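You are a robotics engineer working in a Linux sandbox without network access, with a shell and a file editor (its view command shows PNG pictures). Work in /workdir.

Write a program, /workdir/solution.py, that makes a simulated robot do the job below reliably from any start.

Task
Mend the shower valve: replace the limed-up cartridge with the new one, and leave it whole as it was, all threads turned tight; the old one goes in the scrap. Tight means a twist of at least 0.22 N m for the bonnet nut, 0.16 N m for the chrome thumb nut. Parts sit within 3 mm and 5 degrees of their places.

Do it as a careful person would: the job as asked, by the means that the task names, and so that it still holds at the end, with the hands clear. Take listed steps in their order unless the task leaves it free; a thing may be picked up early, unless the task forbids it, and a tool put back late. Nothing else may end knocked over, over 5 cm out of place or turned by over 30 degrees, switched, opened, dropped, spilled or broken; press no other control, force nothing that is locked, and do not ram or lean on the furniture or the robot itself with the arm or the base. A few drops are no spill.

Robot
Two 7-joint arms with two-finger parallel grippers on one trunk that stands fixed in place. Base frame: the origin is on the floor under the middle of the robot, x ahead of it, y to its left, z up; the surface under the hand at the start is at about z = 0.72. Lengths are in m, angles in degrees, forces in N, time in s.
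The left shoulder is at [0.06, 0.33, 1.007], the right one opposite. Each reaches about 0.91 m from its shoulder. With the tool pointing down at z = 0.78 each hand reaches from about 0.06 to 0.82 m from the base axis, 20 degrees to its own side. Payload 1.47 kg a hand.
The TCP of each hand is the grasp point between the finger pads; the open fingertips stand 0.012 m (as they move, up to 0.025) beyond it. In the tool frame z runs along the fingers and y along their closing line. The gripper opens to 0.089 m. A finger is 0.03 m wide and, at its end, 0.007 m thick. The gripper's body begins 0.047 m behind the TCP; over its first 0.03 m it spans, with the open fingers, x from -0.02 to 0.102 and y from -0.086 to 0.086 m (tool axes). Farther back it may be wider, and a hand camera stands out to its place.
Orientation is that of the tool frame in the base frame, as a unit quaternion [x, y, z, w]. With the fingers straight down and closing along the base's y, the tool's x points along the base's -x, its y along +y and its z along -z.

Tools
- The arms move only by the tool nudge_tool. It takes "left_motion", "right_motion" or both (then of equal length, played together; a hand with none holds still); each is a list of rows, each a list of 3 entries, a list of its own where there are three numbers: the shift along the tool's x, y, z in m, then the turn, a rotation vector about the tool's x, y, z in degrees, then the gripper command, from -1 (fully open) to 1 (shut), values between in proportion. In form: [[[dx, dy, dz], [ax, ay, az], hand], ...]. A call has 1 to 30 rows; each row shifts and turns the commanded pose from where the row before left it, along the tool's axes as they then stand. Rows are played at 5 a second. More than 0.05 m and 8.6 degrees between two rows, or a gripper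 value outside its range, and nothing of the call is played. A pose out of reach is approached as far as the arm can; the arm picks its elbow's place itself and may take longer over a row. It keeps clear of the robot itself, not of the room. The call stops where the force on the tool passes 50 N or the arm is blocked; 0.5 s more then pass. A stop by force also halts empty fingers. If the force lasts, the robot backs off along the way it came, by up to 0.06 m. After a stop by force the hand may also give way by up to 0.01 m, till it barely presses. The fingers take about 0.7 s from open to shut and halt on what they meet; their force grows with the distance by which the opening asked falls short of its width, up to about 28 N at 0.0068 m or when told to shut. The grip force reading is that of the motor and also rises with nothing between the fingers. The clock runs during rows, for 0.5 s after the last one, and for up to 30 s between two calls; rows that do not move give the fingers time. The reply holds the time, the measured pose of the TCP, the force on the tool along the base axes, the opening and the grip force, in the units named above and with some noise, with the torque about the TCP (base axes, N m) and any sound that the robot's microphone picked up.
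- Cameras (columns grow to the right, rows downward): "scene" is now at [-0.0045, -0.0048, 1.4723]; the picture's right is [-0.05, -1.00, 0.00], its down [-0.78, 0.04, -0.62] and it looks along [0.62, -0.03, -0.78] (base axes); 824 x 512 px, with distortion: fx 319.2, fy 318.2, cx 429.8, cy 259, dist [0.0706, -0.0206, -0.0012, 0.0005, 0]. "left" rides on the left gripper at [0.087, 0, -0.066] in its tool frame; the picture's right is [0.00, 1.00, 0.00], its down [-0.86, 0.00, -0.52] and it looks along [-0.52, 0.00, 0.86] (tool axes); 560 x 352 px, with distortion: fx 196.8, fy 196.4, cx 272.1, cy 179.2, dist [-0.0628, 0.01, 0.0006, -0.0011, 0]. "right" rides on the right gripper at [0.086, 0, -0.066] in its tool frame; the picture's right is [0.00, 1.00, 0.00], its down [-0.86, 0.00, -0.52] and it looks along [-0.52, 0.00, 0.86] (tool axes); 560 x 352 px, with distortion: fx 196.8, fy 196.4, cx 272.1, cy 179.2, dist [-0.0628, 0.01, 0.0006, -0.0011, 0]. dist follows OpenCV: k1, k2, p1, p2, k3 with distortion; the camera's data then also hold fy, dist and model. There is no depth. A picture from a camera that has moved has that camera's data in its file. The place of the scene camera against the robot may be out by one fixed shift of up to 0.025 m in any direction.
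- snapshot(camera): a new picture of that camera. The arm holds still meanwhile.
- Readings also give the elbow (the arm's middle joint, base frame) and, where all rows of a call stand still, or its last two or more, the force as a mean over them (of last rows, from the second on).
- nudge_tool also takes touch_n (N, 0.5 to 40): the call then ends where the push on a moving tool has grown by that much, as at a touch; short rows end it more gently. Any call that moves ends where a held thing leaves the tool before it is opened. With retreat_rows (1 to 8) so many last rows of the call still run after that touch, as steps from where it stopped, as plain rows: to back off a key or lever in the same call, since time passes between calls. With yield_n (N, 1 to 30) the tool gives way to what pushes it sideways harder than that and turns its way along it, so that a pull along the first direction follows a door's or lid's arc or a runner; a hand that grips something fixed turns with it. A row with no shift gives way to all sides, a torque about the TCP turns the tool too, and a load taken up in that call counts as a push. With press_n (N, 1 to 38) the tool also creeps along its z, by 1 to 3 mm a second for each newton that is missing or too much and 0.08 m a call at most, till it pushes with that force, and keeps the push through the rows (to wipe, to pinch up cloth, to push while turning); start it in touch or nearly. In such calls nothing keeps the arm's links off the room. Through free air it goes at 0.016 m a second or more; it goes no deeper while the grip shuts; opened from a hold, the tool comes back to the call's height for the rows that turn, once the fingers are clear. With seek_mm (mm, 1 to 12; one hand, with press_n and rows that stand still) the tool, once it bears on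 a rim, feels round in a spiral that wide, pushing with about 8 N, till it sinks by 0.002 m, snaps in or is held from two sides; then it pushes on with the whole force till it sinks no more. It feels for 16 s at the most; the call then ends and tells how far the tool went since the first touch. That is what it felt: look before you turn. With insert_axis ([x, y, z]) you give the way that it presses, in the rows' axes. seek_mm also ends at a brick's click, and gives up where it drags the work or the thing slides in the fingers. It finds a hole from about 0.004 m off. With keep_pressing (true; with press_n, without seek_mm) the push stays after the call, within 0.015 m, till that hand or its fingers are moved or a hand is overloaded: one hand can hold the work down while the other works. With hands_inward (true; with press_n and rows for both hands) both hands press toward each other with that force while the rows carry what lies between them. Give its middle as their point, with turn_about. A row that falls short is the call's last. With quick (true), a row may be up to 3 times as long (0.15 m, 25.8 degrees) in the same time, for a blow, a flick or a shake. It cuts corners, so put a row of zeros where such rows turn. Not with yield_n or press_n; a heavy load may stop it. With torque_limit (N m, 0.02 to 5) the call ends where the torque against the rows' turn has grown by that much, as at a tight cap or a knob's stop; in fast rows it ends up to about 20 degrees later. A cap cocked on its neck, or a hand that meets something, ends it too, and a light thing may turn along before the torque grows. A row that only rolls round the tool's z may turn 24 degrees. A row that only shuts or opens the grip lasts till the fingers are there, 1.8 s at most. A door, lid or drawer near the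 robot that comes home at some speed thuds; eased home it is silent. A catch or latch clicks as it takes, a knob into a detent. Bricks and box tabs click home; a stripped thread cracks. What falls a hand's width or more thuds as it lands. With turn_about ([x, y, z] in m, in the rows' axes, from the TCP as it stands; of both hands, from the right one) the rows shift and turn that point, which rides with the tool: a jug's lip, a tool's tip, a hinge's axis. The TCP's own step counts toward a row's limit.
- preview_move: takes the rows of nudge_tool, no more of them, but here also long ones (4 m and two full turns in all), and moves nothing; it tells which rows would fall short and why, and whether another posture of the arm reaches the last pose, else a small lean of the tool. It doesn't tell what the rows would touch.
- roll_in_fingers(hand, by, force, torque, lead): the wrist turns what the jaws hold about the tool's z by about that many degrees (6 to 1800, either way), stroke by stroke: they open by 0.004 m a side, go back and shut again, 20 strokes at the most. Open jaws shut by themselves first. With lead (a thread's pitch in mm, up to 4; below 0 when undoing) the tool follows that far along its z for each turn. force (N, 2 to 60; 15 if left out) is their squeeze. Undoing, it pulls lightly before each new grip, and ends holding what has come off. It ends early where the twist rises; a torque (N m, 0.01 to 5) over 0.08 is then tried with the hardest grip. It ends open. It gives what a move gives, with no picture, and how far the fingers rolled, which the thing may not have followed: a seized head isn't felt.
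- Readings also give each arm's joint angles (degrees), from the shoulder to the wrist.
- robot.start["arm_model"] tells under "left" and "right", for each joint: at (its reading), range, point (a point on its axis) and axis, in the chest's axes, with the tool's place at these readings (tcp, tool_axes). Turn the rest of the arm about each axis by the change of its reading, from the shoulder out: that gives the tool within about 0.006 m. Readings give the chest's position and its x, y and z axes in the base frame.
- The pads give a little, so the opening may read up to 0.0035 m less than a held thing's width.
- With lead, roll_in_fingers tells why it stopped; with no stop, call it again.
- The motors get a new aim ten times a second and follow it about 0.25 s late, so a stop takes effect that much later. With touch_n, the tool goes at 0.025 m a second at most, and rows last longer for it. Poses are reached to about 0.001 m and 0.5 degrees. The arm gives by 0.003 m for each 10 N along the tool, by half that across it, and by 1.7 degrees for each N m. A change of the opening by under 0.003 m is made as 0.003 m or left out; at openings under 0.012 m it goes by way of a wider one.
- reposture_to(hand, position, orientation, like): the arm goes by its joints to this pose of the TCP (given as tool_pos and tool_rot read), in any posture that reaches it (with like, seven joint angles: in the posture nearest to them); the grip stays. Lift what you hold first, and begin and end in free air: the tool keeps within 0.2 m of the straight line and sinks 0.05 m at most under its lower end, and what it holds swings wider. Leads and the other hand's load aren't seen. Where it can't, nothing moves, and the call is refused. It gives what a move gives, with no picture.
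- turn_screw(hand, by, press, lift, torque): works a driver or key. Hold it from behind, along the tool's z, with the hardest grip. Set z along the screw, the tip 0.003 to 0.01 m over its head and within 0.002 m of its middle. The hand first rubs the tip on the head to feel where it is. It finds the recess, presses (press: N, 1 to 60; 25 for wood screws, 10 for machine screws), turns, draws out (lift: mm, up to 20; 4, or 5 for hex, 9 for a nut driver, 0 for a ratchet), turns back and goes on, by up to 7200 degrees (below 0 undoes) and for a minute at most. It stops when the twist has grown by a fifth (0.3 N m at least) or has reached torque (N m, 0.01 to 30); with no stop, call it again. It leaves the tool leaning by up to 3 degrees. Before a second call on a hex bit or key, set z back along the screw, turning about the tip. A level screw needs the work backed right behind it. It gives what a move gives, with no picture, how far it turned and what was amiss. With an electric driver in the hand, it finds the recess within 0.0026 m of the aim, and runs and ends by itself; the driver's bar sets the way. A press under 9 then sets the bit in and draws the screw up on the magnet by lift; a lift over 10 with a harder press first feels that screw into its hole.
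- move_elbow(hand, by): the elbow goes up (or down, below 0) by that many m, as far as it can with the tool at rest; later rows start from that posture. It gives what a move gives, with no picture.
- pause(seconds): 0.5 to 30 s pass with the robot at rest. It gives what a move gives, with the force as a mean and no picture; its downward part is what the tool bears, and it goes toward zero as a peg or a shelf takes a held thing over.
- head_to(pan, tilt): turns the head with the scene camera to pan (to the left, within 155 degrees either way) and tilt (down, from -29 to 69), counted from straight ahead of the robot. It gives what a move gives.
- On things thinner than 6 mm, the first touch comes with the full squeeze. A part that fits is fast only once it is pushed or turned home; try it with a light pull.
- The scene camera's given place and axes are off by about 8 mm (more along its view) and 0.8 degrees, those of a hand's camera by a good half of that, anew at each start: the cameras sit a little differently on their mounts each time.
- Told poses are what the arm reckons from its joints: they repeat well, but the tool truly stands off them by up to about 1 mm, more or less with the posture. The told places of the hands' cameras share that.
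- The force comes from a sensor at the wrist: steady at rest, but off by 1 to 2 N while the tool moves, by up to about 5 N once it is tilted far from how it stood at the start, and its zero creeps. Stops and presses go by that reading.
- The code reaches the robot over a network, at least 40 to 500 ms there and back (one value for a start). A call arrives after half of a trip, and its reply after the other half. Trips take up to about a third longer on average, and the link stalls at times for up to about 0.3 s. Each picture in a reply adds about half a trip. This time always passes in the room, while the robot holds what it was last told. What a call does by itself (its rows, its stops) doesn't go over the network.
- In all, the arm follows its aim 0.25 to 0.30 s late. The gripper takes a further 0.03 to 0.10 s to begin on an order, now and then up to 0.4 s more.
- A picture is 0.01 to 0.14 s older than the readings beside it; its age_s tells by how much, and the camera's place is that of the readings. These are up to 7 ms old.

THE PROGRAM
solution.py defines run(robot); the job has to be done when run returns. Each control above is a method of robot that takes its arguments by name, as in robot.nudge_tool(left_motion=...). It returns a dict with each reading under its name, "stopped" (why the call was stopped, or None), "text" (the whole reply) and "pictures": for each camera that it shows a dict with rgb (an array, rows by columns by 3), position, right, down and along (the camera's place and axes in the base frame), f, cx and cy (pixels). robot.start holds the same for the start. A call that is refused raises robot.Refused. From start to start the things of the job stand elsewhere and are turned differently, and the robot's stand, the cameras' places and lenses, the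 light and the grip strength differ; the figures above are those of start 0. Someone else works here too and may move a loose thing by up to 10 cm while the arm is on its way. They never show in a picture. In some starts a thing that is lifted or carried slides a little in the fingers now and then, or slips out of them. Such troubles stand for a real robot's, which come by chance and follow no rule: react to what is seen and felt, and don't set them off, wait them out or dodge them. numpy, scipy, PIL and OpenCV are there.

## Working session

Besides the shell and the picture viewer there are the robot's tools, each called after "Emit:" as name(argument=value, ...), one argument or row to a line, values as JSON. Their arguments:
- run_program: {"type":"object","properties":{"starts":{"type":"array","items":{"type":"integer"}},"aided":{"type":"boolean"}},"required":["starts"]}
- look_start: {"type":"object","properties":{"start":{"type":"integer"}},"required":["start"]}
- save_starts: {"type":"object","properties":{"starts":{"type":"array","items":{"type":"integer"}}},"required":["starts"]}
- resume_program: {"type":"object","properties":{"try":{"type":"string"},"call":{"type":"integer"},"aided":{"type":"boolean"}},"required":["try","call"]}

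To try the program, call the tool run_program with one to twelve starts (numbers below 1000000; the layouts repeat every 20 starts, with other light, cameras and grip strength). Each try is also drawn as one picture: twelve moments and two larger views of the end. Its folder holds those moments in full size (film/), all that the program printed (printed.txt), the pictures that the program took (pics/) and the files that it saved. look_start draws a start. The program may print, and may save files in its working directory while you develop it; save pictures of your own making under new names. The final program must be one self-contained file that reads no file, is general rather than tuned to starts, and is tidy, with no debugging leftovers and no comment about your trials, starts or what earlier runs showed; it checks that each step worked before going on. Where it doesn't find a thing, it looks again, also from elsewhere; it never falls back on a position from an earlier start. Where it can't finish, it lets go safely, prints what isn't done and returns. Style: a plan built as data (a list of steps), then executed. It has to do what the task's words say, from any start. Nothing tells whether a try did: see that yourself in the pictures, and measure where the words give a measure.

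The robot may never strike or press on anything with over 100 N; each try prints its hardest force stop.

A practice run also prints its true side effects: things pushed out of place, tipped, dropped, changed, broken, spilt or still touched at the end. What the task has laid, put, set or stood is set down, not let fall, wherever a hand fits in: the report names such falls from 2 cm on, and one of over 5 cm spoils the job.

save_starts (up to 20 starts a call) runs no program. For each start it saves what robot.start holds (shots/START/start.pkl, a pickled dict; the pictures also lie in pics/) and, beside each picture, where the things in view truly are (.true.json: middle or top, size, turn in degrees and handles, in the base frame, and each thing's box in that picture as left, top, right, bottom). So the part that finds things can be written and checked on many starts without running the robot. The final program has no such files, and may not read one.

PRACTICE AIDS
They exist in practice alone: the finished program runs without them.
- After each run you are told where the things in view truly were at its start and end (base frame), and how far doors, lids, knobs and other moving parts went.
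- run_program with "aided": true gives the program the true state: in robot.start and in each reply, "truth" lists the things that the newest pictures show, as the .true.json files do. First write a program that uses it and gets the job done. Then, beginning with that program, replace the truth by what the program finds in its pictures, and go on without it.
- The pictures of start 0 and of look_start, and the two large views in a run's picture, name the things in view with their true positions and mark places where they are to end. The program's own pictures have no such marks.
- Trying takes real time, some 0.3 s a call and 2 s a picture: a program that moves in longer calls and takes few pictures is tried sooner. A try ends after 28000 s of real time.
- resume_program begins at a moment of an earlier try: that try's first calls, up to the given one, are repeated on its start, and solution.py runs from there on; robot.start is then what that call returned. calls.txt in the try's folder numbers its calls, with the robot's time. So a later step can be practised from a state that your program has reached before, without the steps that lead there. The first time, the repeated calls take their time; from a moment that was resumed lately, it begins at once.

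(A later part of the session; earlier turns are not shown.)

```bash
cd /workdir/dev; ls; wc -l src/*; cat build.sh; cat x_drop.py; cat hook.py; cat tr.sh; ls /workdir
```

```text
build.sh
e1.py
e10.py
e11.py
e2.py
e3.py
e4.py
e5.py
e6.py
e7.py
e8.py
e9.py
fallback_1.py
geo.py
head.py
hook.py
ld.py
lib0.py
mont.py
p1_geom.py
p2_view.py
src
src_v1
src_v2
t_c1.py
t_c2.py
t_cal.py
t_d1.py
t_dims.py
t_e1.py
t_e2.py
t_e3.py
t_e4.py
t_f1.py
t_f2.py
t_f3.py
t_f4.py
t_f5.py
t_f6.py
t_g.py
t_g2.py
t_g3.py
t_h.py
t_h2.py
t_ih.py
t_ih2.py
t_ih3.py
t_ih4.py
t_j7.py
t_l.py
t_ov.py
t_r1.py
t_rg.py
t_route.py
t_s2.py
t_slid.py
t_sub.py
t_tr.py
t_v.py
t_v1.py
t_v2.py
tr.sh
x_drop.py
x_pitch.py
x_tight.py
x_tip.py
   27 src/0_head.py
  153 src/1_geom.py
  157 src/2_parts.py
  298 src/3a_pictures.py
  151 src/3b_fallen.py
  204 src/4_arm.py
  617 src/5_job.py
   47 src/6_plan.py
 1654 total
#!/bin/bash
# build.sh [dev [extra python line]]
cd /workdir/dev
cat $(ls src/[0-9]*.py | LC_ALL=C sort) > ../solution.py
if [ "$1" = dev ]; then cat hook.py >> ../solution.py; echo "$2" >> ../solution.py; else sed -i '/^ *note(/d' ../solution.py; fi
python3 -m py_compile ../solution.py && rm -rf ../__pycache__ && wc -l ../solution.py
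DROPS={}
def _again(self,part):
    arm=self.use(part.hand)
    if not arm.load and self.robot.step in DROPS:
        self.grip(arm,part,self.locate(arm,part)); self.lift_clear(arm,12)
        self.travel(arm,Pose(self.valve.point([_rng.uniform(-0.02,0.05),arm.side*_rng.uniform(0.17,0.3),0.17]),arm.aim.yaw)@Pose())
        self.put_aside(arm)
    if arm.load: self.put_aside(arm)
_P=PLAN[:3]
for w,f,part in PLAN[3:10]+[('new cartridge',None,NEW_CARTRIDGE)]:
    if f: _P.append((w,Bench.take_off,part)); DROPS[w]=('travel',0.15,0.9)
    for k in range(1): _P.append((f'again {k} {part.name}',_again,part)); DROPS[_P[-1][0]]=('put_aside',0.0,0.5)
PLAN[:]=_P
_co=carry_out
def carry_out(bench,words,*a):
    try: _co(bench,words,*a)
    except Trouble as t:
        print('TROUBLE',words,t); bench.give_up(); part=a[-1]; bench.lost=None; bench.fitted.discard(part)
        if not part.name.endswith(('handle','cartridge')) and part is not BONNET and bench.robot.r.snapshot(camera='scene') and _onplate(bench): raise SystemExit
        for w in list(DROPS):
            if w.endswith(part.name): del DROPS[w]
def _onplate(b): return any(t['name'] in('stop ring','shower handle') and t['centre'][2]>0.79 for t in b.robot.r.snapshot(camera='scene')['truth'])
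ATTEMPTS=5; _rng=np.random.default_rng(1)


# ================================================================ development only
import pickle, time, traceback, sys as _sys
_log = open('trace.txt', 'w')
def note(text):
    _log.write('      * %s\n' % text); _log.flush()

class Spy:
    def __init__(s, robot):
        s.r = robot; s.start = robot.start; s.Refused = robot.Refused; s.n = 0; s.last = robot.start; s.seen = {}; s.rel = None
    def __getattr__(s, name):
        def call(**k):
            s.n += 1
            who = [f.name for f in traceback.extract_stack()[:-1] if f.name not in ('play', 'follow', '<module>', 'run', '_run', 'carry_out', 'carry', 'rest', 'move', 'look')][-3:]
            drop = globals().get('DROPS', {}).get(getattr(s, 'step', None))
            if drop and name == 'nudge_tool' and s.bench.working and s.bench.working.load and drop[0] in who and who[-1] == 'travel':
                arm = s.bench.working; key = arm.name + '_motion'; rows = k[key]; del DROPS[s.step]
                rng = np.random.default_rng(int(abs(s.start['left_tool_pos'][0] * 1e4 + s.start['right_tool_pos'][1] * 1e5)) + s.n)
                at = min(int(rng.uniform(*drop[1:]) * len(rows)), len(rows) - 1)
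                wide = 1 - 2 * (arm.load.width + 0.006) / FULL_OPENING
                rows = rows[:at] + [[a, b, wide] for a, b, _ in rows[at:at + 3]]
                s.r.nudge_tool(**{key: rows + [[[0, 0, 0], [0, 0, 0], wide]]}); note('DROP %s at row %d of %d' % (arm.load.name, at, len(k[key])))
                r = s.r.nudge_tool(**{key: [[[0, 0, 0], [0, 0, 0], 1]]}); r['stopped'] = 'the held thing left the tool'
                fake = r
            else: fake = None
            try: r = fake or getattr(s.r, name)(**k)
            except s.r.Refused as e:
                note('REFUSED %s %s' % (name, e)); raise
            if name == 'snapshot':
                d = dict(r['pictures'][k['camera']]); b = s.bench; arm = b.arms.get(k['camera'])
                d['rgb'] = cv2.imencode('.png', d['rgb'])[1]
                d.update(truth=r.get('truth'), who=who, step=s.step, readings={a: v for a, v in s.last.items() if a != 'pictures'})
                if arm: d.update(mount=arm.mount, table=arm.valve and arm.valve.z, held=arm.load and (arm.load.name, arm.held.position, arm.held.rotation))
                pickle.dump(d, open('p%03d.pkl' % s.n, 'wb'))
                _log.write('%d snap %s %s\n' % (s.n, k['camera'], '>'.join(who)))
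            else:
                s.last = r
                h = k.get('hand') or ('left' if 'left_motion' in k else 'right')
                R = Rot.from_quat(r[h + '_tool_rot']).as_matrix() @ TOOL_AXES
                e = Rot.from_matrix(R).as_euler('xyz', degrees=True)
                extra = [x for x in r['text'].split('\n') if not x.startswith(('left_', 'right_', 'chest', 'head pan', 'time_s')) and 'joints allow' not in x and x.strip()]
                extra = ' | '.join(extra).replace("; the commanded pose now lies on the row's line, as far along as the tool got", '').replace('the force on the tool changed by as much as was asked', 'touch')
                _log.write('%d t%.0f %s %s p %.4f %.4f %.4f e %.1f %.1f %.1f F %.1f %.1f %.1f Tz %.2f g %.4f %.0f j7 %.0f %s\n' % (
                    s.n, r['time_s'], h[0], '>'.join(who), *r[h + '_tool_pos'], *e, *r[h + '_wrist_force'], r[h + '_wrist_torque'][2], r[h + '_finger_gap'], r[h + '_gripper_force'], r[h + '_joint angles'][6], extra[:300]))
            for t in r.get('truth') or []:
                c = np.array(t.get('centre', t.get('top'))); key = t['name']
                old = s.seen.setdefault(key, [])
                if not any(np.abs(c - o[0]).max() < 0.0015 and abs(wrap(t['yaw'] - o[1])) < 3 and abs((t.get('tilt') or 0) - o[2]) < 2 for o in old):
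                    old.append((c, t['yaw'], t.get('tilt') or 0)); del old[:-(3 if 'thumb' in key else 1)]
                    if s.n > 1: _log.write('        T %s %.3f %.3f %.3f y%.0f t%s\n' % (key, *c, t['yaw'], t.get('tilt')))
            _log.flush()
            return r
        return call

_run, _carry_out, _init, _locate = run, carry_out, Bench.__init__, Bench.locate
def carry_out(bench, words, *a):
    bench.robot.step = words; _log.write('== %s\n' % words)
    if words == globals().get('STOP_AT'): raise SystemExit
    return _carry_out(bench, words, *a)
def _i(self, robot):
    _init(self, robot); robot.bench = self
Bench.__init__ = _i
def _l(self, arm, part):
    p = _locate(self, arm, part); note('located %s %.4f %.4f yaw %.1f' % (part.name, *p.position[:2], p.yaw)); return p
Bench.locate = _l
_print = print
def print(*a):
    note('PRINT ' + ' '.join(map(str, a))); _print(*a)
def run(robot):
    spy = Spy(robot); t = time.process_time()
    try: _run(spy)
    except SystemExit: pass
    except Exception: print(traceback.format_exc())
    for a in spy.bench.arms.values():
        if a.valve: note('valve %s %s %.2f mount %s' % (a.name, a.valve.position.round(4), a.valve.yaw, a.mount.round(4)))
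    note('cpu %.0f' % (time.process_time() - t))
#!/bin/bash
# tr.sh run from to : compact trace
awk -v a=$2 -v b=$3 '/^[0-9]+ /{n=$1} n>=a&&n<=b' /workdir/runs/$1/trace.txt | grep -v ' snap ' | sed -E 's/_run_module_as_main>|_run_code>//g; s/ Tz [-0-9.]+//; s/ \(left hand\)| \(right hand\)//' | cut -c1-${4:-210}
dev
pics
runs
shots
solution.py
start0
```

```bash
cd /workdir/dev; cat src/0_head.py src/1_geom.py src/2_parts.py
```

```text
"""Mends the shower valve: strips it, swaps its cartridge and builds it up again.

Lengths are in m, angles in degrees, forces in N. All frames have z up. A part's frame lies in
the middle of its underside, the valve's on the table under its stem with the lever along -x.
A hand's frame lies at the TCP; its jaws close along y and its camera sits on the -x side.
"""
import re
from dataclasses import dataclass, field, replace
from itertools import product

import cv2
import numpy as np
from scipy.ndimage import maximum_filter1d
from scipy.optimize import least_squares
from scipy.spatial.transform import Rotation as Rot

TABLE_HEIGHT = 0.72     # roughly; each hand feels for the exact height
ATTEMPTS = 8


class Setback(Exception):
    """Something went wrong that a fresh attempt at the step may cure."""


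class Trouble(Exception):
    """The job cannot go on."""


# ---------------------------------------------------------------- geometry

def turn_z(degrees):
    return Rot.from_euler("z", degrees, degrees=True).as_matrix()


def turn_y(degrees):
    return Rot.from_euler("y", degrees, degrees=True).as_matrix()


def turn_x(degrees):
    return Rot.from_euler("x", degrees, degrees=True).as_matrix()


def heading(degrees):
    return np.array([np.cos(np.radians(degrees)), np.sin(np.radians(degrees)), 0.0])


def bearing(vector):
    return float(np.degrees(np.arctan2(vector[1], vector[0])))


def wrap(degrees, period=360.0):
    return (degrees + period / 2) % period - period / 2


def apart(a, b):
    """The level distance between two points."""
    return float(np.hypot(a[0] - b[0], a[1] - b[1]))


def unit(vectors):
    return vectors / (np.linalg.norm(vectors, axis=-1, keepdims=True) + 1e-12)


class Pose:
    def __init__(self, position=(0.0, 0.0, 0.0), yaw=0.0, rotation=None):
        self.position = np.array(position, float)
        self.rotation = turn_z(yaw) if rotation is None else rotation

    def __matmul__(self, other):
        return Pose(self.point(other.position), rotation=self.rotation @ other.rotation)

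    def point(self, local):
        return self.position + np.asarray(local, float) @ self.rotation.T

    def inverse(self):
        return Pose(-self.position @ self.rotation, rotation=self.rotation.T)

    def moved_to(self, position):
        return Pose(position, rotation=self.rotation)

    def at_height(self, z):
        return self.moved_to([*self.position[:2], z])

    def raised(self, by):
        return self.at_height(self.z + by)

    def turned(self, by):
        return Pose(self.position, rotation=turn_z(by) @ self.rotation)

    @property
    def z(self):
        return self.position[2]

    @property
    def yaw(self):
        r = self.rotation
        return bearing([r[0, 0] + r[1, 1], r[1, 0] - r[0, 1]])

    @property
    def tilt(self):
        return float(np.degrees(np.arccos(np.clip(self.rotation[2, 2], -1, 1))))


def circle(radius, z, centre=(0.0, 0.0), start=0.0, end=360.0, spacing=0.002):
    """An outline is an array of rows: a point and the edge's direction there."""
    count = max(12, int(np.radians(end - start) * radius / spacing))
    a = np.radians(start + (end - start) * (np.arange(count) + 0.5) / count)
    return np.stack([centre[0] + radius * np.cos(a), centre[1] + radius * np.sin(a),
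                     0 * a + z, -np.sin(a), np.cos(a), 0 * a], axis=1)


def line(start, end, spacing=0.001):
    start, end = np.array(start, float), np.array(end, float)
    length = np.linalg.norm(end - start)
    count = max(2, int(length / spacing))
    share = (np.arange(count)[:, None] + 0.5) / count
    return np.hstack([start + share * (end - start), np.tile((end - start) / length, (count, 1))])


def placed(outline, pose):
    return np.hstack([pose.point(outline[:, :3]), outline[:, 3:] @ pose.rotation.T])


def square(side, z):
    half, reach = side / 2, side / 2 - 0.0012
    edge = line((half, -reach, z), (half, reach, z), 0.0008)
    return np.vstack([placed(edge, Pose(yaw=90 * k)) for k in range(4)])


def rod(radius, bottom, top, x=0.0, y=0.0):
    """A body is a list of rods, each with two ends and a radius. This one is upright."""
    return (x, y, bottom), (x, y, top), radius


def posts(body, pose, side=1):
    """Upright cylinders round a body that stand on the table or, with side -1, hang from above.

    A row holds x, y, the height of the free end and the radius."""
    rows = []
    for *ends, radius in body:
        start, end = sorted(pose.point(ends), key=lambda point: -side * point[2])
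        level = apart(start, end)
        bulge = side * radius * level / np.linalg.norm(end - start)
        rows += [(x, y, z + bulge, radius) for x, y, z in np.linspace(start, end, int(level / radius + 1.8))]
    return np.array(rows)


def gaps(hanging, standing):
    """The level and upright gaps between two sets of posts."""
    offset = hanging[:, None] - standing[None]
    return np.hypot(offset[..., 0], offset[..., 1]) - hanging[:, None, 3] - standing[None, :, 3], offset[..., 2]


def room_between(hanging, standing):
    return float(np.maximum(*gaps(hanging, standing)).min())


def rise_to_clear(hanging, standing, margin):
    beside, above = gaps(hanging, standing)
    return margin - float(above[beside < margin].min())


def contours(body, rims, sights):
    """For each line of sight to a body: its rims and the sides of its rods, and how well each row shows."""
    edges = [np.broadcast_to(rims, (len(sights), *rims.shape))]
    for start, end, radius in body:
        spine = line(start, end, 0.002)
        aside = np.pad(radius * unit(np.cross(spine[0, 3:], sights)), ((0, 0), (0, 3)))[:, None]
        edges += [spine + aside, spine - aside]
    edges, sights = np.concatenate(edges, axis=1), sights[:, None]
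    showing = np.linalg.norm(np.cross(edges[..., 3:], sights), axis=-1)
    for start, end, radius in body:
        span, offset = np.subtract(end, start), edges[..., :3] - start
        along, climb = offset @ unit(span), sights @ unit(span) + 1e-9
        off_axis, drift = offset - along[..., None] * unit(span), sights - climb[..., None] * unit(span)
        enter, leave = np.sort([(0.0005 - along) / climb, (np.linalg.norm(span) - 0.0005 - along) / climb], axis=0)
        nearest = np.clip(-np.sum(off_axis * drift, axis=-1) / np.sum(drift ** 2, axis=-1), enter.clip(0), leave)
        within = np.linalg.norm(off_axis + nearest[..., None] * drift, axis=-1) < radius - 0.0005
        showing *= ~(within & (leave > 0))
    return edges, showing


# ---------------------------------------------------------------- the valve and its parts

ALL_ROUND = tuple(range(0, 360, 15))


@dataclass(frozen=True)
class Thread:
    pitch: float    # mm
    length: float   # from where it catches to where it is home
    tight: float    # the twist asked for, N m


@dataclass(frozen=True)
class Clasp:
    """A way to grip a fallen part: the jaws touch it along two lines, on its sides or on its end faces."""
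    centre: tuple
    width: float
    length: float
    yaws: tuple = ALL_ROUND
    by_faces: bool = False


def by_faces(height, length):
    return Clasp((0, 0, height / 2), height, length, (0, 180), by_faces=True)


@dataclass(frozen=True, eq=False)
class Part:
    name: str
    hand: str
    seat: tuple                 # its place in the valve's frame
    entry: float                # the height of its underside where it first meets the valve
    aside: tuple                # where it is best put down, in the valve's frame
    width: float                # across the grip
    hold: float                 # the height of the TCP in the grip
    colour: str
    body: list                  # rods, the main one first
    rounds: list                # radius and height of circular edges, the top face's outer one first
    lower_rounds: list          # those that show when it has fallen over
    clasps: list
    tilts: tuple = (0, 20, 45, 70, 90, 110, 135, 160, 180)      # at which it may come to rest
    spins: tuple = (0,)                                         # about its own axis, where that matters
    marks: list = field(default_factory=list)                   # edges that show how it is turned
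    top: list = None            # edges that show between the fingers, if not all of these do
    period: float = 360.0       # the turn after which it looks the same
    grips: tuple = ALL_ROUND    # the hand's yaws against it
    thread: Thread = None

    @property
    def height(self):
        return max(end[2] for _, end, _ in self.body)

    @property
    def radius(self):
        return max(np.hypot(x, y) + radius for (x, y, _), _, radius in self.body)

    @property
    def middle(self):
        return np.mean(self.body[0][:2], axis=0)

    @property
    def span(self):
        """How far it reaches from its middle."""
        return max(self.radius, self.height - self.middle[2])

    @property
    def outline(self):
        return np.vstack([circle(r, z, spacing=max(0.002, r / 14)) for r, z in self.rounds] + self.marks)

    @property
    def rims(self):
        return np.vstack([circle(r, z) for r, z in self.rounds + self.lower_rounds])

    def bottom(self, pose):
        """The height of its lowest point."""
        return posts(self.body, pose, -1)[:, 2].min()


ARC_RADIUS = 0.0615     # of the red and blue arcs on the face plate, 45 degrees to either side of x
FACE_HEIGHT = 0.087     # of that face over the table
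BOARD_HEIGHT = 0.02


def plate_marks():
    marks = [circle(0.0057, 0.003, (-0.0647, 0.0), spacing=0.0015)]
    for side in (1, -1):
        marks += [circle(radius, 0.003, start=45 * side - 21, end=45 * side + 21) for radius in (0.0573, 0.0658)]
        marks += [line(*(heading(side * end) * radius + (0, 0, 0.003) for radius in (0.0588, 0.0643)))
                  for end in (22, 68)]
    return marks


def lug_marks():
    sides = [line((-0.0184, y, 0.0355), (-0.021, y, 0.0355), 0.0004) for y in (0.0036, -0.0036)]
    return sides + [line((-0.0215, -0.003, 0.0355), (-0.0215, 0.003, 0.0355), 0.0003)]


def lever_marks():
    sides = [line((-0.026, y, 0.025), (-0.058, y, 0.025), 0.002) for y in (0.004, -0.004)]
    return sides + [line((-0.06, -0.003, 0.025), (-0.06, 0.003, 0.025))]


HANDLE = Part(
    "handle", "left", seat=(0, 0, 0.115), entry=0.136, aside=(-0.04, 0.41), width=0.044, hold=0.026, colour="chrome",
    body=[rod(0.022, 0, 0.027), rod(0.0185, 0.027, 0.0304)]
    + [((-0.06, y, 0.021), (-0.022, y, 0.021), 0.0038) for y in (0.0022, -0.0022)],
    rounds=[(0.0185, 0.0302), (0.0109, 0.0304)], lower_rounds=[(0.022, 0.027), (0.022, 0), (0.006, 0)],
    clasps=[Clasp((0, 0, 0.0135), 0.044, 0.027, (0, 180)), Clasp((-0.02, 0, 0.021), 0.083, 0.007, (90, 270)),
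            by_faces(0.0304, 0.03)],
    tilts=(0, 20, 90, 160, 180), spins=(0, 109, 180, -109), marks=lever_marks(),
    grips=(0, 15, 30, 150, 165, 180, 195, 210, 330, 345))
RING = Part(
    "stop ring", "left", seat=(0, 0, 0.104), entry=0.136, aside=(0.045, 0.42), width=0.032, hold=0.0265, colour="red",
    body=[rod(0.016, 0, 0.011)], rounds=[(0.016, 0.011)], lower_rounds=[(0.016, 0)],
    clasps=[Clasp((0, 0, 0.0055), 0.032, 0.011), by_faces(0.011, 0.025)], tilts=(0, 20, 45, 70, 90),
    marks=[square(0.0108, 0.011)], period=90)
LEFT_NUT = Part(
    "left thumb nut", "left", seat=(0, 0.06, 0.087), entry=0.099, aside=(-0.04, 0.50), width=0.024, hold=0.0265,
    colour="chrome", body=[rod(0.012, 0.005, 0.014), rod(0.0082, 0, 0.005)],
    rounds=[(0.012, 0.014), (0.0028, 0.014)], lower_rounds=[(0.012, 0.005), (0.0082, 0), (0.0035, 0)],
    clasps=[Clasp((0, 0, 0.0095), 0.024, 0.009), by_faces(0.014, 0.014)],
    thread=Thread(pitch=1.0, length=0.006, tight=0.16))
RIGHT_NUT = replace(LEFT_NUT, name="right thumb nut", hand="right", seat=(0, -0.06, 0.087), aside=(0.0, -0.26))
PLATE = Part(
    "face plate", "left", seat=(0, 0, 0.084), entry=0.136, aside=(-0.01, 0.26), width=0.040, hold=0.030,
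    colour="chrome", body=[rod(0.020, 0.003, 0.020), rod(0.0814, 0, 0.003)],
    rounds=[(0.020, 0.020), (0.0814, 0.003), (0.0085, 0.020)], lower_rounds=[],
    clasps=[Clasp((0, 0, 0.0115), 0.040, 0.017)], tilts=(0, 8, 16, 24, 32, 40), marks=plate_marks(),
    top=[circle(0.020, 0.020), circle(0.0085, 0.020)])
BONNET = Part(
    "bonnet nut", "left", seat=(0, 0, 0.0545), entry=0.136, aside=(0.045, 0.51), width=0.053, hold=0.038,
    colour="brass", body=[rod(0.0266, 0, 0.029)],
    rounds=[(0.0262, 0.029), (0.010, 0.029)], lower_rounds=[(0.0271, 0), (0.023, 0)],
    clasps=[Clasp((0, 0, 0.0145), 0.053, 0.029), by_faces(0.029, 0.04)],
    thread=Thread(pitch=1.5, length=0.0045, tight=0.22))
NEW_CARTRIDGE = Part(
    "new cartridge", "right", seat=(0, 0, 0.036), entry=0.080, aside=(0.0, -0.28), width=0.010, hold=0.095,
    colour="blue", body=[rod(0.0174, 0, 0.0425), rod(0.007, 0.0425, 0.063), rod(0.006, 0.063, 0.1)],
    rounds=[(0.0174, 0.0425)], lower_rounds=[(0.0174, 0), (0.006, 0.1)],
    clasps=[Clasp((0, 0, 0.084), 0.012, 0.028), Clasp((0, 0, 0.02), 0.035, 0.007)],
    tilts=(0, 15, 50, 65, 78, 90, 100, 110),
    marks=[square(0.010, 0.098)] + lug_marks(), top=[square(0.008, 0.100), circle(0.0174, 0.0425, spacing=0.004)],
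    grips=(0, 90, 180, 270))
OLD_CARTRIDGE = replace(NEW_CARTRIDGE, name="old cartridge", hand="left", colour="mottled", aside=(0.0, 0.26))
AS_FOUND = (OLD_CARTRIDGE, BONNET, PLATE, LEFT_NUT, RIGHT_NUT, RING, HANDLE)

VALVE_BODY = ([rod(0.027, 0, 0.075), rod(0.008, 0, 0.099, y=0.06), rod(0.008, 0, 0.099, y=-0.06),
               ((0, -0.12, 0.035), (0, 0.12, 0.035), 0.018)]
              + [rod(0.035, 0, BOARD_HEIGHT, x, y) for x in (-0.028, 0.028) for y in np.linspace(-0.113, 0.113, 7)])
TABLE_REACH = (-0.17, 0.45, 0.62)       # from the valve: toward the robot, away from it, to either side
TRAY_SIZE = (0.11, 0.15)
TRAY_FLOOR = 0.004
TRAY_CORNERS = [(x * TRAY_SIZE[0], y * TRAY_SIZE[1], 0.025) for x, y in ((.5, .5), (.5, -.5), (-.5, -.5), (-.5, .5))]
TRAY_BODY = ([(TRAY_CORNERS[k - 1], TRAY_CORNERS[k], 0.005) for k in range(4)]
             + [rod(0.035, 0, TRAY_FLOOR, x, y) for x in (-0.022, 0.022) for y in (-0.042, 0.0, 0.042)])
```

```bash
cd /workdir/dev; cat src/3a_pictures.py src/3b_fallen.py
```

```text
# ---------------------------------------------------------------- pictures

class View:
    """A picture with its camera; mount is the camera's small offset from its told place."""

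    def __init__(self, picture, mount=np.zeros(6)):
        self.picture = picture
        self.rgb = cv2.GaussianBlur(np.asarray(picture["rgb"], np.float32), (0, 0), 0.6)
        self.slopes = [cv2.Scharr(self.rgb, -1, 1 - k, k) / 32 for k in (0, 1)]
        self.told = np.array([picture[k] for k in ("right", "down", "along")], float)
        self.set_mount(mount)

    def set_mount(self, mount):
        self.position = np.array(self.picture["position"]) + mount[:3] @ self.told
        self.axes = Rot.from_rotvec(mount[3:]).as_matrix() @ self.told

    def project(self, points):
        p = self.picture
        local = (points - self.position) @ self.axes.T
        depth = np.maximum(local[..., 2], 1e-3)
        x, y = local[..., 0] / depth, local[..., 1] / depth
        k1, k2, p1, p2, k3 = p.get("dist", np.zeros(5))
        r2 = x * x + y * y
        gain = 1 + r2 * (k1 + r2 * (k2 + r2 * k3))
        u = p["f"] * (x * gain + 2 * p1 * x * y + p2 * (r2 + 2 * x * x)) + p["cx"]
        v = p.get("fy", p["f"]) * (y * gain + p1 * (r2 + 2 * y * y) + 2 * p2 * x * y) + p["cy"]
        return np.where((r2 < 3.5)[..., None], np.stack([u, v], axis=-1), -1000.0)

    def shows(self, pixels, margin=3):
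        height, width = self.rgb.shape[:2]
        return np.all((pixels > margin) & (pixels < [width - 1 - margin, height - 1 - margin]), axis=-1)

    def plan(self, centre, z, reach, cell):
        """The picture laid out on a level plane: colours, where they are known, and their places."""
        steps = np.arange(-round(reach / cell), round(reach / cell) + 1) * cell
        x, y = np.meshgrid(centre[0] + steps, centre[1] + steps)
        places = np.stack([x, y, np.full_like(x, z)], axis=-1)
        pixels = self.project(places)
        return sample(self.rgb, pixels), self.shows(pixels), places

    def probe(self, outline, steps):
        """The picture's slopes across and along an outline, so many pixels to its side."""
        pixels = self.project(outline[:, :3])
        along = self.project(outline[:, :3] + 1e-4 * outline[:, 3:]) - pixels
        along /= np.linalg.norm(along, axis=1, keepdims=True) + 1e-9
        normal = along[:, ::-1] * [-1, 1]
        probes = pixels[:, None] + steps[None, :, None] * normal[:, None]
        slope = np.stack([sample(s, probes) for s in self.slopes], axis=-1)
        across, askew = (np.linalg.norm(np.einsum("nsck,nk->nsc", slope, d), axis=-1) for d in (normal, along))
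        return pixels, normal, across, askew

    def match(self, outline):
        """How well an outline lies on edges, from -1 to 1."""
        pixels, _, across, askew = self.probe(outline, np.zeros(1))
        return float(np.mean(((across ** 2 - askew ** 2) / (across ** 2 + askew ** 2 + 40))[:, 0] * self.shows(pixels)))

    def edges(self, outline, reach):
        """For each point of an outline: the nearest clear edge, its normal and its strength."""
        steps = np.arange(-reach - 0.5, reach + 0.75, 0.5)
        pixels, normal, across, askew = self.probe(outline, steps)
        before, here, after = across[:, :-2], across[:, 1:-1], across[:, 2:]
        clear = np.maximum(here - askew[:, 1:-1], 0) * ((here >= before) & (here > after))
        best = np.argmax(np.sqrt(clear) * np.exp(-0.5 * (steps[1:-1] / reach) ** 2), axis=1)
        before, here, after, clear = (a[np.arange(len(best)), best] for a in (before, here, after, clear))
        shift = steps[1:-1][best] + 0.25 * (after - before) / np.maximum(2 * here - before - after, 1e-6)
        strength = np.clip((clear - 1.0) / 5.0, 0, 1) * self.shows(pixels)
        shift = np.where(strength > 0, shift, 0.0)
        return pixels + shift[:, None] * normal, normal, strength


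def sample(image, pixels):
    pixels = pixels.astype(np.float32)
    return cv2.remap(image, pixels[..., 0], pixels[..., 1], cv2.INTER_CUBIC, borderMode=cv2.BORDER_REPLICATE)


def fit_edges(lay_out, guess, spread, reaches=(3, 2, 1.5, 1), begin=None):
    """Adjusts parameters until the outlines lie on the pictures' edges.

    lay_out(parameters) gives (view, outline) pairs; spread is how far each parameter may be
    from the guess. Returns the parameters and the share of the outlines that was seen."""
    guess, spread = np.array(guess, float), np.array(spread, float)
    scaled = np.zeros(len(guess)) if begin is None else (begin - guess) / spread

    def misses(x):
        pairs = zip(lay_out(guess + spread * x), found)
        return np.concatenate([np.sum((view.project(outline[:, :3]) - edge) * normal, axis=1)
                               for (view, outline), (edge, normal, _) in pairs])

    for reach in reaches:
        found = [view.edges(outline, reach) for view, outline in lay_out(guess + spread * scaled)]
        strength = np.concatenate([f[2] for f in found])
        for _ in range(4):
            miss = misses(scaled)
            slope = np.stack([(misses(scaled + 0.01 * e) - miss) / 0.01 for e in np.eye(len(guess))], axis=1)
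            weight = strength / (1 + (miss / (0.35 * reach)) ** 2) * (np.abs(slope).max(axis=1) < 1e3)
            scaled -= np.linalg.solve(slope.T @ (slope * weight[:, None]) + np.eye(len(guess)),
                                      slope.T @ (miss * weight) + scaled)
    return guess + spread * scaled, float(np.mean(strength * (np.abs(misses(scaled)) < 0.8)))


def tint(rgb, colour):
    """How strongly each pixel is red, blue or brass, from 0 to 1."""
    r, g, b = np.moveaxis(rgb, -1, 0)
    excess = {"red": r - 1.25 * np.maximum(g, b), "blue": b - 1.2 * r - 0.3 * np.maximum(g - b, 0),
              "brass": np.minimum(r, 1.4 * g) - 1.3 * b}[colour]
    return np.clip(excess / (rgb.max(axis=-1) + 15) / 0.2 - 0.3, 0, 1).astype(np.float32)


def coloured(rgb, part):
    """How well each pixel suits a part's colour, from 0 to 1."""
    foreign = {"chrome": ("red", "blue", "brass"), "mottled": ("red", "blue")}.get(part.colour)
    return 1 - np.max([tint(rgb, colour) for colour in foreign], axis=0) if foreign else tint(rgb, part.colour)


def polar(reach, cell):
    """The distance and bearing of each cell of a square grid from its middle."""
    steps = np.arange(-round(reach / cell), round(reach / cell) + 1) * cell
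    x, y = np.meshgrid(steps, steps)
    return np.hypot(x, y), np.degrees(np.arctan2(y, x))


def correlate(image, kernel):
    return cv2.filter2D(image.astype(np.float32), -1, kernel.astype(np.float32), borderType=cv2.BORDER_CONSTANT)


def find_arcs(view, near, z, reach, cell=0.002):
    """Finds the face plate by its red and blue arcs; gives the pose of its face, or None."""
    rgb, known, places = view.plan(near, z, reach + 0.07, cell)
    tints = {side: tint(rgb, colour) * known for side, colour in ((1, "red"), (-1, "blue"))}
    radius, angle = polar(0.08, cell)
    radial = np.abs(radius - ARC_RADIUS)
    best, best_score = None, 0.3
    for yaw in range(0, 360, 4):
        score = 1.0
        for side, marks in tints.items():
            around = np.abs(wrap(angle - yaw - side * 45))
            arc = (radial < 0.004) & (around < 22)
            rim = (radial < 0.015) & (around < 34) & ~((radial < 0.008) & (around < 27))
            score = score * np.sqrt(np.maximum(correlate(marks, arc / arc.sum() - rim / rim.sum()), 0))
        at = np.unravel_index(np.argmax(score), score.shape)
        if score[at] > best_score:
            best, best_score = Pose(places[at], yaw), score[at]
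    return best


def fit_valve(views, guess, table=None):
    """The valve's pose and a camera's mounting, from (view, rough pose of the plate's face) pairs.

    The pictures alone tell the table's height only roughly; give it once it has been felt."""
    arcs = np.array([ARC_RADIUS * heading(45 * side) for side in (1, -1)])
    plate = np.vstack(PLATE.marks + [circle(0.0814, 0.003, spacing=0.006)])
    outline = np.vstack([placed(plate, Pose(PLATE.seat)), placed(circle(*HANDLE.rounds[1]), Pose(HANDLE.seat))])
    sightings = [(view, View(view.picture).project(face.point(arcs))) for view, face in views if face]
    if len(sightings) < 3:
        raise Setback("the face plate's marks were not seen")
    start = np.array([*guess.position, guess.yaw, 0, 0, 0, 0, 0, 0])
    spread = np.array([0.03, 0.03, 0.004, 3.0, 0.004, 0.004, 0.006, 0.007, 0.007, 0.007])

    def valve_at(p):
        for view, _ in views:
            view.set_mount(p[4:])
        return Pose(p[:3], p[3])

    def misses(x):
        points = valve_at(start + spread * x).point(arcs + (0, 0, FACE_HEIGHT))
        return np.concatenate([x] + [(view.project(points) - pixels).ravel() / 2 for view, pixels in sightings])

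    def lay_out(p):
        edges = placed(outline, valve_at(p))
        return [(view, edges) for view, _ in views]

    rough = start + spread * least_squares(misses, np.zeros(10), loss="soft_l1").x
    fit, seen = max((fit_edges(lay_out, start, spread, reaches, rough) for reaches in
                     ((8, 6, 4, 4, 3, 2, 1.5, 1), (4, 4, 3, 3, 2, 1.5, 1))), key=lambda result: result[1])
    if table:
        start[2], spread[2] = table, 0.0002
        fit, seen = fit_edges(lay_out, start, spread, (2, 2, 1.5, 1), fit)
    note(f"valve seen {seen:.2f}")
    if seen < 0.6:
        raise Setback("the face plate's edges were not clear")
    return valve_at(fit), fit[4:]


def patches(mask, places):
    """The places covered by each connected patch of a plan, the largest first."""
    count, labels, stats, _ = cv2.connectedComponentsWithStats(mask.astype(np.uint8))
    order = sorted(range(1, count), key=lambda k: -stats[k, cv2.CC_STAT_AREA])
    return [places[labels == k] for k in order[:8]]


def find_tray(view, near, table, reach):
    """Finds the red scrap tray; gives its pose and whether all of it shows, or None."""
    rgb, known, places = view.plan(near, table + 0.015, reach, 0.003)
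    red = ((tint(rgb, "red") > 0.5) & known).astype(np.uint8)
    for patch in patches(cv2.morphologyEx(red, cv2.MORPH_OPEN, np.ones((3, 3))), places):
        middle, size, yaw = cv2.minAreaRect(patch[:, :2].astype(np.float32))
        if len(patch) * 0.003 ** 2 > 0.2 * np.prod(TRAY_SIZE):
            whole = np.abs(np.sort(size) - TRAY_SIZE).max() < 0.025
            return Pose([*middle, table], yaw + 90 * (size[0] > size[1])), whole
    return None


def find_blue(view, valve, reach):
    """Roughly where the blue cartridge stands clear of the valve, or None."""
    rgb, known, places = view.plan(valve.position, valve.z + 0.025, reach, 0.003)
    for patch in patches((tint(rgb, "blue") > 0.6) & known, places):
        if 0.0006 < len(patch) * 0.003 ** 2 < 0.004:
            return Pose(patch.mean(axis=0)).at_height(valve.z)
    return None


def find_leaflet(view, valve):
    """The white leaflet that leans back behind the valve, as a set of cylinders."""
    cell = 0.005
    rgb, known, places = view.plan(valve.position, valve.z, 0.6, cell)
    local = valve.inverse().point(places)
    light = rgb.min(axis=-1)
    bare = np.median(light[known & (np.abs(local[..., 0]) < 0.1)])
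    sight = (PLATE.seat[2] + PLATE.height) / (view.position[2] - places[..., 2:])
    off_plate = np.linalg.norm((places + sight * (view.position - places) - valve.position)[..., :2], axis=-1) > 0.095
    white = (light > 1.35 * bare) & known & off_plate & (local[..., 0] > 0.08) & (np.abs(local[..., 1]) < 0.45)
    white = cv2.morphologyEx(white.astype(np.uint8), cv2.MORPH_CLOSE, np.ones((3, 3)))
    found = patches(white, places)
    if not found or len(found[0]) * cell ** 2 < 0.01:
        return np.zeros((0, 4))
    hull = cv2.convexHull(found[0][:, :2].astype(np.float32))
    grid = places[::4, ::4].reshape(-1, 3)
    inside = grid[[cv2.pointPolygonTest(hull, (float(x), float(y)), False) >= 0 for x, y, _ in grid]]
    return np.array([(x, y, z + min(0.27, 0.04 + 3 * (x - inside[inside[:, 1] == y, 0].min())), 0.015)
                     for x, y, z in inside])


def likely_places(view, part, near, floor, reach):
    """The places where a picture shows an upright part's circles and colour, the best first."""
    cell, score = 0.0008, 0.0
    for radius, z in reversed(part.rounds):
        rgb, known, places = view.plan(near, floor + z, reach + part.radius, cell)
        dx, dy = (cv2.Scharr(rgb, -1, 1 - k, k) / 32 for k in (0, 1))
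        xx, yy, xy = (np.mean(a * b, axis=-1) for a, b in ((dx, dx), (dy, dy), (dx, dy)))
        weight = known / (xx + yy + 2.0 ** 2)
        distance, angle = polar(radius + 0.003, cell)
        edge = np.exp(-0.5 * ((distance - radius) / 0.0006) ** 2)
        edge /= edge.sum() * len(part.rounds)
        score += (correlate(weight * (xx - yy), edge * np.cos(np.radians(2 * angle)))
                  + correlate(weight * 2 * xy, edge * np.sin(np.radians(2 * angle))))
    face = (distance > 0.55 * radius) & (distance < 0.92 * radius)
    score *= correlate(coloured(rgb, part), face / face.sum())
    peaks = (score == cv2.dilate(score, np.ones((9, 9)))) & (score > 0.2)
    peaks &= np.abs(places[..., :2] - near[:2]).max(axis=-1) <= reach
    order = np.argsort(-score[peaks])[:4]
    return [(Pose([x, y, floor]), float(s)) for (x, y, _), s in zip(places[peaks][order], score[peaks][order])]


def fit_upright(view, outline, pose, spread=(0.002, 0.002, 3.0)):
    """Shifts and turns an outline on its level till it fits; gives its pose and the share seen."""
    def at(p):
        return Pose([p[0], p[1], pose.z], p[2])

    fit, seen = fit_edges(lambda p: [(view, placed(outline, at(p)))], [*pose.position[:2], pose.yaw], spread)
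    return at(fit), seen


def recognise(view, part, last, reach, taken=()):
    """The pose of a part that stands upright within reach of its last pose, or None, and its score."""
    best, best_score = None, 0.25
    for pose, score in likely_places(view, part, last.position, last.z, reach):
        if any(apart(pose.position, position) < radius for position, radius in taken):
            continue
        if part.marks:
            marks = np.vstack(part.marks)
            yaws = last.yaw + np.arange(-part.period / 2, part.period / 2, 3.0)
            pose = pose.turned(max(yaws, key=lambda yaw: view.match(placed(marks, pose.turned(yaw)))))
        pose, seen = fit_upright(view, part.outline, pose)
        if score * seen > best_score:
            best, best_score = pose, score * seen
    return best, best_score


def find_in_hand(view, part, hand, held):
    """A held part's pose in the hand's frame, given that it may have slid down since; or None."""
    outline = np.vstack(part.top) if part.top else part.outline

    def shifted(p):
        tipped = Pose([held.position[0], p[0], p[1] - part.hold], rotation=turn_y(p[2]))
        return tipped @ Pose(yaw=held.yaw)

    def laid(p):
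        return placed(outline, hand @ shifted(p))

    deepest = part.height - part.hold + fingertips(part.width)
    guess = max(([y, z, 0] for y in (-0.001, 0, 0.001) for z in np.arange(0.005, -deepest, -0.0005)),
                key=lambda p: view.match(laid(p)))
    spread = (0.001, 0.001, 2.0 if part is HANDLE else 0.01)
    fit, seen = fit_edges(lambda p: [(view, laid(p))], guess, spread, (2, 1.5, 1))
    note(f"in hand {fit.round(4)} seen {seen:.2f}")
    if seen < 0.3:
        return None
    return shifted([0, fit[1] * (abs(fit[1]) > 0.0012), fit[2] * (abs(fit[2]) > 1.7)])


# ---------------------------------------------------------------- parts that have fallen

def find_changes(before, after, valve, known, cell=0.003):
    """The places on the table, the clearest first, that show something new and are not hidden by known posts."""
    def contrast(image):
        return cv2.GaussianBlur(np.abs(image - cv2.GaussianBlur(image, (0, 0), 8)).max(axis=-1), (0, 0), 1.5)

    (old, shown, places), (new, _, _) = (view.plan(valve.position, valve.z + 0.01, 0.7, cell)
                                         for view in (before, after))
    old, new = np.log(old.clip(0) + 20), np.log(new.clip(0) + 20)
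    x, y, _ = np.moveaxis(places - valve.position, -1, 0)
    on_table = shown & (x > TABLE_REACH[0]) & (x < TABLE_REACH[1]) & (np.abs(y) < TABLE_REACH[2])
    change = np.minimum(contrast(new - old), contrast(new)) * on_table
    found = []
    for at in zip(*np.nonzero((change == cv2.dilate(change, np.ones((11, 11)))) & (change > 0.05))):
        sight = (after.position - places[at]) / (after.position[2] - places[at][2])
        ray = np.array([(*(places[at] + sight * rise), 0.012) for rise in np.arange(-0.012, 0.15, 0.005)])
        if room_between(ray, known) > 0:
            found.append((change[at], places[at]))
    note(f"changes {[(round(float(c), 3), p[:2].round(3).tolist()) for c, p in sorted(found, key=lambda f: -f[0])[:6]]}")
    return [place for _, place in sorted(found, key=lambda sighting: -sighting[0])]


def lying(part, p):
    """A part's pose from a lie: the place of its middle, its azimuth, its tilt and its spin."""
    return Pose(p[:3], rotation=turn_z(p[3]) @ turn_y(p[4]) @ turn_z(p[5])) @ Pose(-part.middle)


def ways_to_lie(part, step):
    """Lies of a part on a floor at the origin, so close together that its edges move by about a step."""
    lies = []
    for tilt in part.tilts:
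        lever = part.span * (1.0 if len(part.spins) > 1 else np.sin(np.radians(tilt)))
        azimuths = np.linspace(0, 360, int(1 + 5 * lever / step), endpoint=False)
        for spin in part.spins if tilt % 180 else (0,):
            height = -part.bottom(lying(part, [0, 0, 0, 0, tilt, spin]))
            lies += [(0, 0, height, azimuth, tilt, spin) for azimuth in azimuths]
    return np.array(lies)


def edge_layers(view, blur):
    """Eight pictures that tell, from -1 to 1, how clearly an edge runs in each of eight directions."""
    dx, dy = (cv2.GaussianBlur(slope, (0, 0), blur) for slope in view.slopes)
    xx, yy, xy = (np.mean(a * b, axis=-1) for a, b in ((dx, dx), (dy, dy), (dx, dy)))
    angles = np.arange(8)[:, None, None] * np.pi / 4
    layers = ((yy - xx) * np.cos(angles) - 2 * xy * np.sin(angles)) / (xx + yy + 4.0 / (1 + blur ** 2))
    layers[:, [0, -1]] = layers[:, :, [0, -1]] = 0
    return layers.astype(np.float32)


def balance(angles):
    """Weights for an outline's points that give all directions the same say, so straight edges score nothing."""
    doubled, weight = np.exp(2j * angles), np.full(angles.shape, 1 / angles.shape[-1])
    for _ in range(3):
        weight /= 1 + 0.9 * np.real(doubled * np.sum(weight / doubled, axis=-1, keepdims=True))
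        weight /= weight.sum(axis=-1, keepdims=True)
    return weight


def match_lies(view, layers, part, rotations, middles, shifts):
    """How well a part's contours lie on a picture's edges: a row for each shift, a column for each lie."""
    edges, showing = contours(part.body, part.rims, unit(view.position - middles[0]) @ rotations)
    share = np.cumsum(showing, axis=1) / showing.sum(axis=1, keepdims=True)
    chosen = np.argmax(share[:, None] > np.linspace(0.01, 0.99, 50)[:, None], axis=2)
    edges = np.take_along_axis(edges, chosen[..., None], axis=1)
    points = middles[:, None] + (edges[..., :3] - part.middle) @ rotations.transpose(0, 2, 1)
    pixels = view.project(points)
    along = view.project(points + 1e-4 * edges[..., 3:] @ rotations.transpose(0, 2, 1)) - pixels
    angles = np.arctan2(along[..., 1], along[..., 0])
    at = pixels + (view.project(middles + shifts[:, None]) - view.project(middles))[:, :, None] + 0.5
    u, v = (np.clip(at[..., k], 0, layers.shape[2 - k] - 1).astype(int) for k in (0, 1))
    return np.sum(layers[np.round(angles * 8 / np.pi).astype(int) % 8, v, u] * balance(angles), axis=-1)


def scan(views, part, spot, reach, floors, fineness=1):
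    """Tries a part in all the ways it may lie, tile by tile round a spot; gives lies, the most promising first.

    floors(place) lists the heights on which it may rest about there."""
    step = (0.0013 + part.span / 16) / fineness
    lies = ways_to_lie(part, step)
    rotations = np.array([lying(part, lie).rotation for lie in lies])
    kinds = [(lies[:, 4:] == kind).all(axis=1) for kind in np.unique(lies[:, 4:], axis=0)]
    maps = []
    for view in views:
        scale = view.picture["f"] / (view.position[2] - spot[2])
        layers, patch = edge_layers(view, 0.3 * step * scale), (int(2 * part.body[0][2] * scale),) * 2
        cues = np.dstack([cv2.blur(cue, patch) for cue in (layers.max(axis=0), coloured(view.rgb, part))])
        maps.append((view, layers, cues))

    tile, found = step * np.array(list(product(np.arange(-4.5, 5), np.arange(-4.5, 5), [0]))), []
    offsets = 10 * step * np.arange(-round(reach / step / 10), round(reach / step / 10) + 1)
    for x, y in product(spot[0] + offsets, spot[1] + offsets):
        for floor in floors((x, y)):
            here = lies + (x, y, floor, 0, 0, 0)
            places = (np.median(here[:, :3], axis=0) + tile)[None]
            seeing = [m for m in maps if m[0].shows(m[0].project(places)).mean() > 0.5]
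            if len(seeing) < 2:
                continue
            busy, hue = np.mean([sample(cues, view.project(places))[0] for view, _, cues in seeing], axis=0).T
            worth = (busy > 0.2) & (hue > 0.25)
            if worth.any():
                score = sum(match_lies(view, layers, part, rotations, here[:, :3], tile[worth])
                            for view, layers, _ in seeing)
                score *= np.minimum(0.5 + hue[worth], 1)[:, None] / (len(seeing) + 0.5)
                for kind in kinds:
                    shift, lie = np.unravel_index(np.argmax(score * kind), score.shape)
                    found.append((score[shift, lie], here[lie] + [*tile[worth][shift], 0, 0, 0]))
    return [lie for _, lie in sorted(found, key=lambda sighting: -sighting[0])]


def fit_lie(views, part, guess):
    """Adjusts a lie to the pictures; gives it, how clearly it shows there, and its merit against other lies."""
    lie, spread = guess, np.array([0.003, 0.003, 0.001, 8, 8, 8 if len(part.spins) > 1 else 0.01])
    for reaches in ((5, 3), (3, 2), (1.5, 1)):
        if np.radians(abs(wrap(lie[4], 180))) * part.radius < 0.002:
            lie = guess = np.array([*lie[:4], 180 * round(lie[4] / 180), lie[5]])
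            spread[4] = 0.01
        outlines, rotation = [], lying(part, lie).rotation
        for view in views:
            edges, showing = contours(part.body, part.rims, unit(view.position - lie[:3])[None] @ rotation)
            outlines.append((view, edges[showing > 0.5]))
        lie, seen = fit_edges(lambda p: [(view, placed(edges, lying(part, p))) for view, edges in outlines],
                              guess, spread, reaches, lie)
    clear = np.mean([clarity(view, placed(edges, lying(part, lie))) for view, edges in outlines])
    flat = spread[4] < 1
    return lie, clear, (seen - 0.25 + 0.1 * flat) * sum(len(edges) for _, edges in outlines) ** 0.7


def clarity(view, outline):
    """How well an outline lies on a picture's edges in all directions, from -1 to 1."""
    pixels, normal, across, askew = view.probe(outline, np.zeros(1))
    match = ((across ** 2 - askew ** 2) / (across ** 2 + askew ** 2 + 20))[:, 0] * view.shows(pixels)
    return float(match @ balance(np.arctan2(normal[:, 1], normal[:, 0])))


def likeliest_lie(views, part, lies, floors):
    """Fits the first lies, then those of a finer scan round the best of them; gives the best of all."""
    best = max((fit_lie(views, part, lie) for lie in lies[:8]), key=lambda fit: fit[2])
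    finer = scan(views, part, best[0][:3], 0, floors, fineness=2)
    return max([best] + [fit_lie(views, part, lie) for lie in finer[:8]], key=lambda fit: fit[2])


def distinct(lies, part, count):
    """The first lie at each of so many places."""
    chosen = []
    for lie in lies:
        if len(chosen) < count and all(np.linalg.norm(lie[:3] - other[:3]) > part.body[0][2] for other in chosen):
            chosen.append(lie)
    return chosen
```

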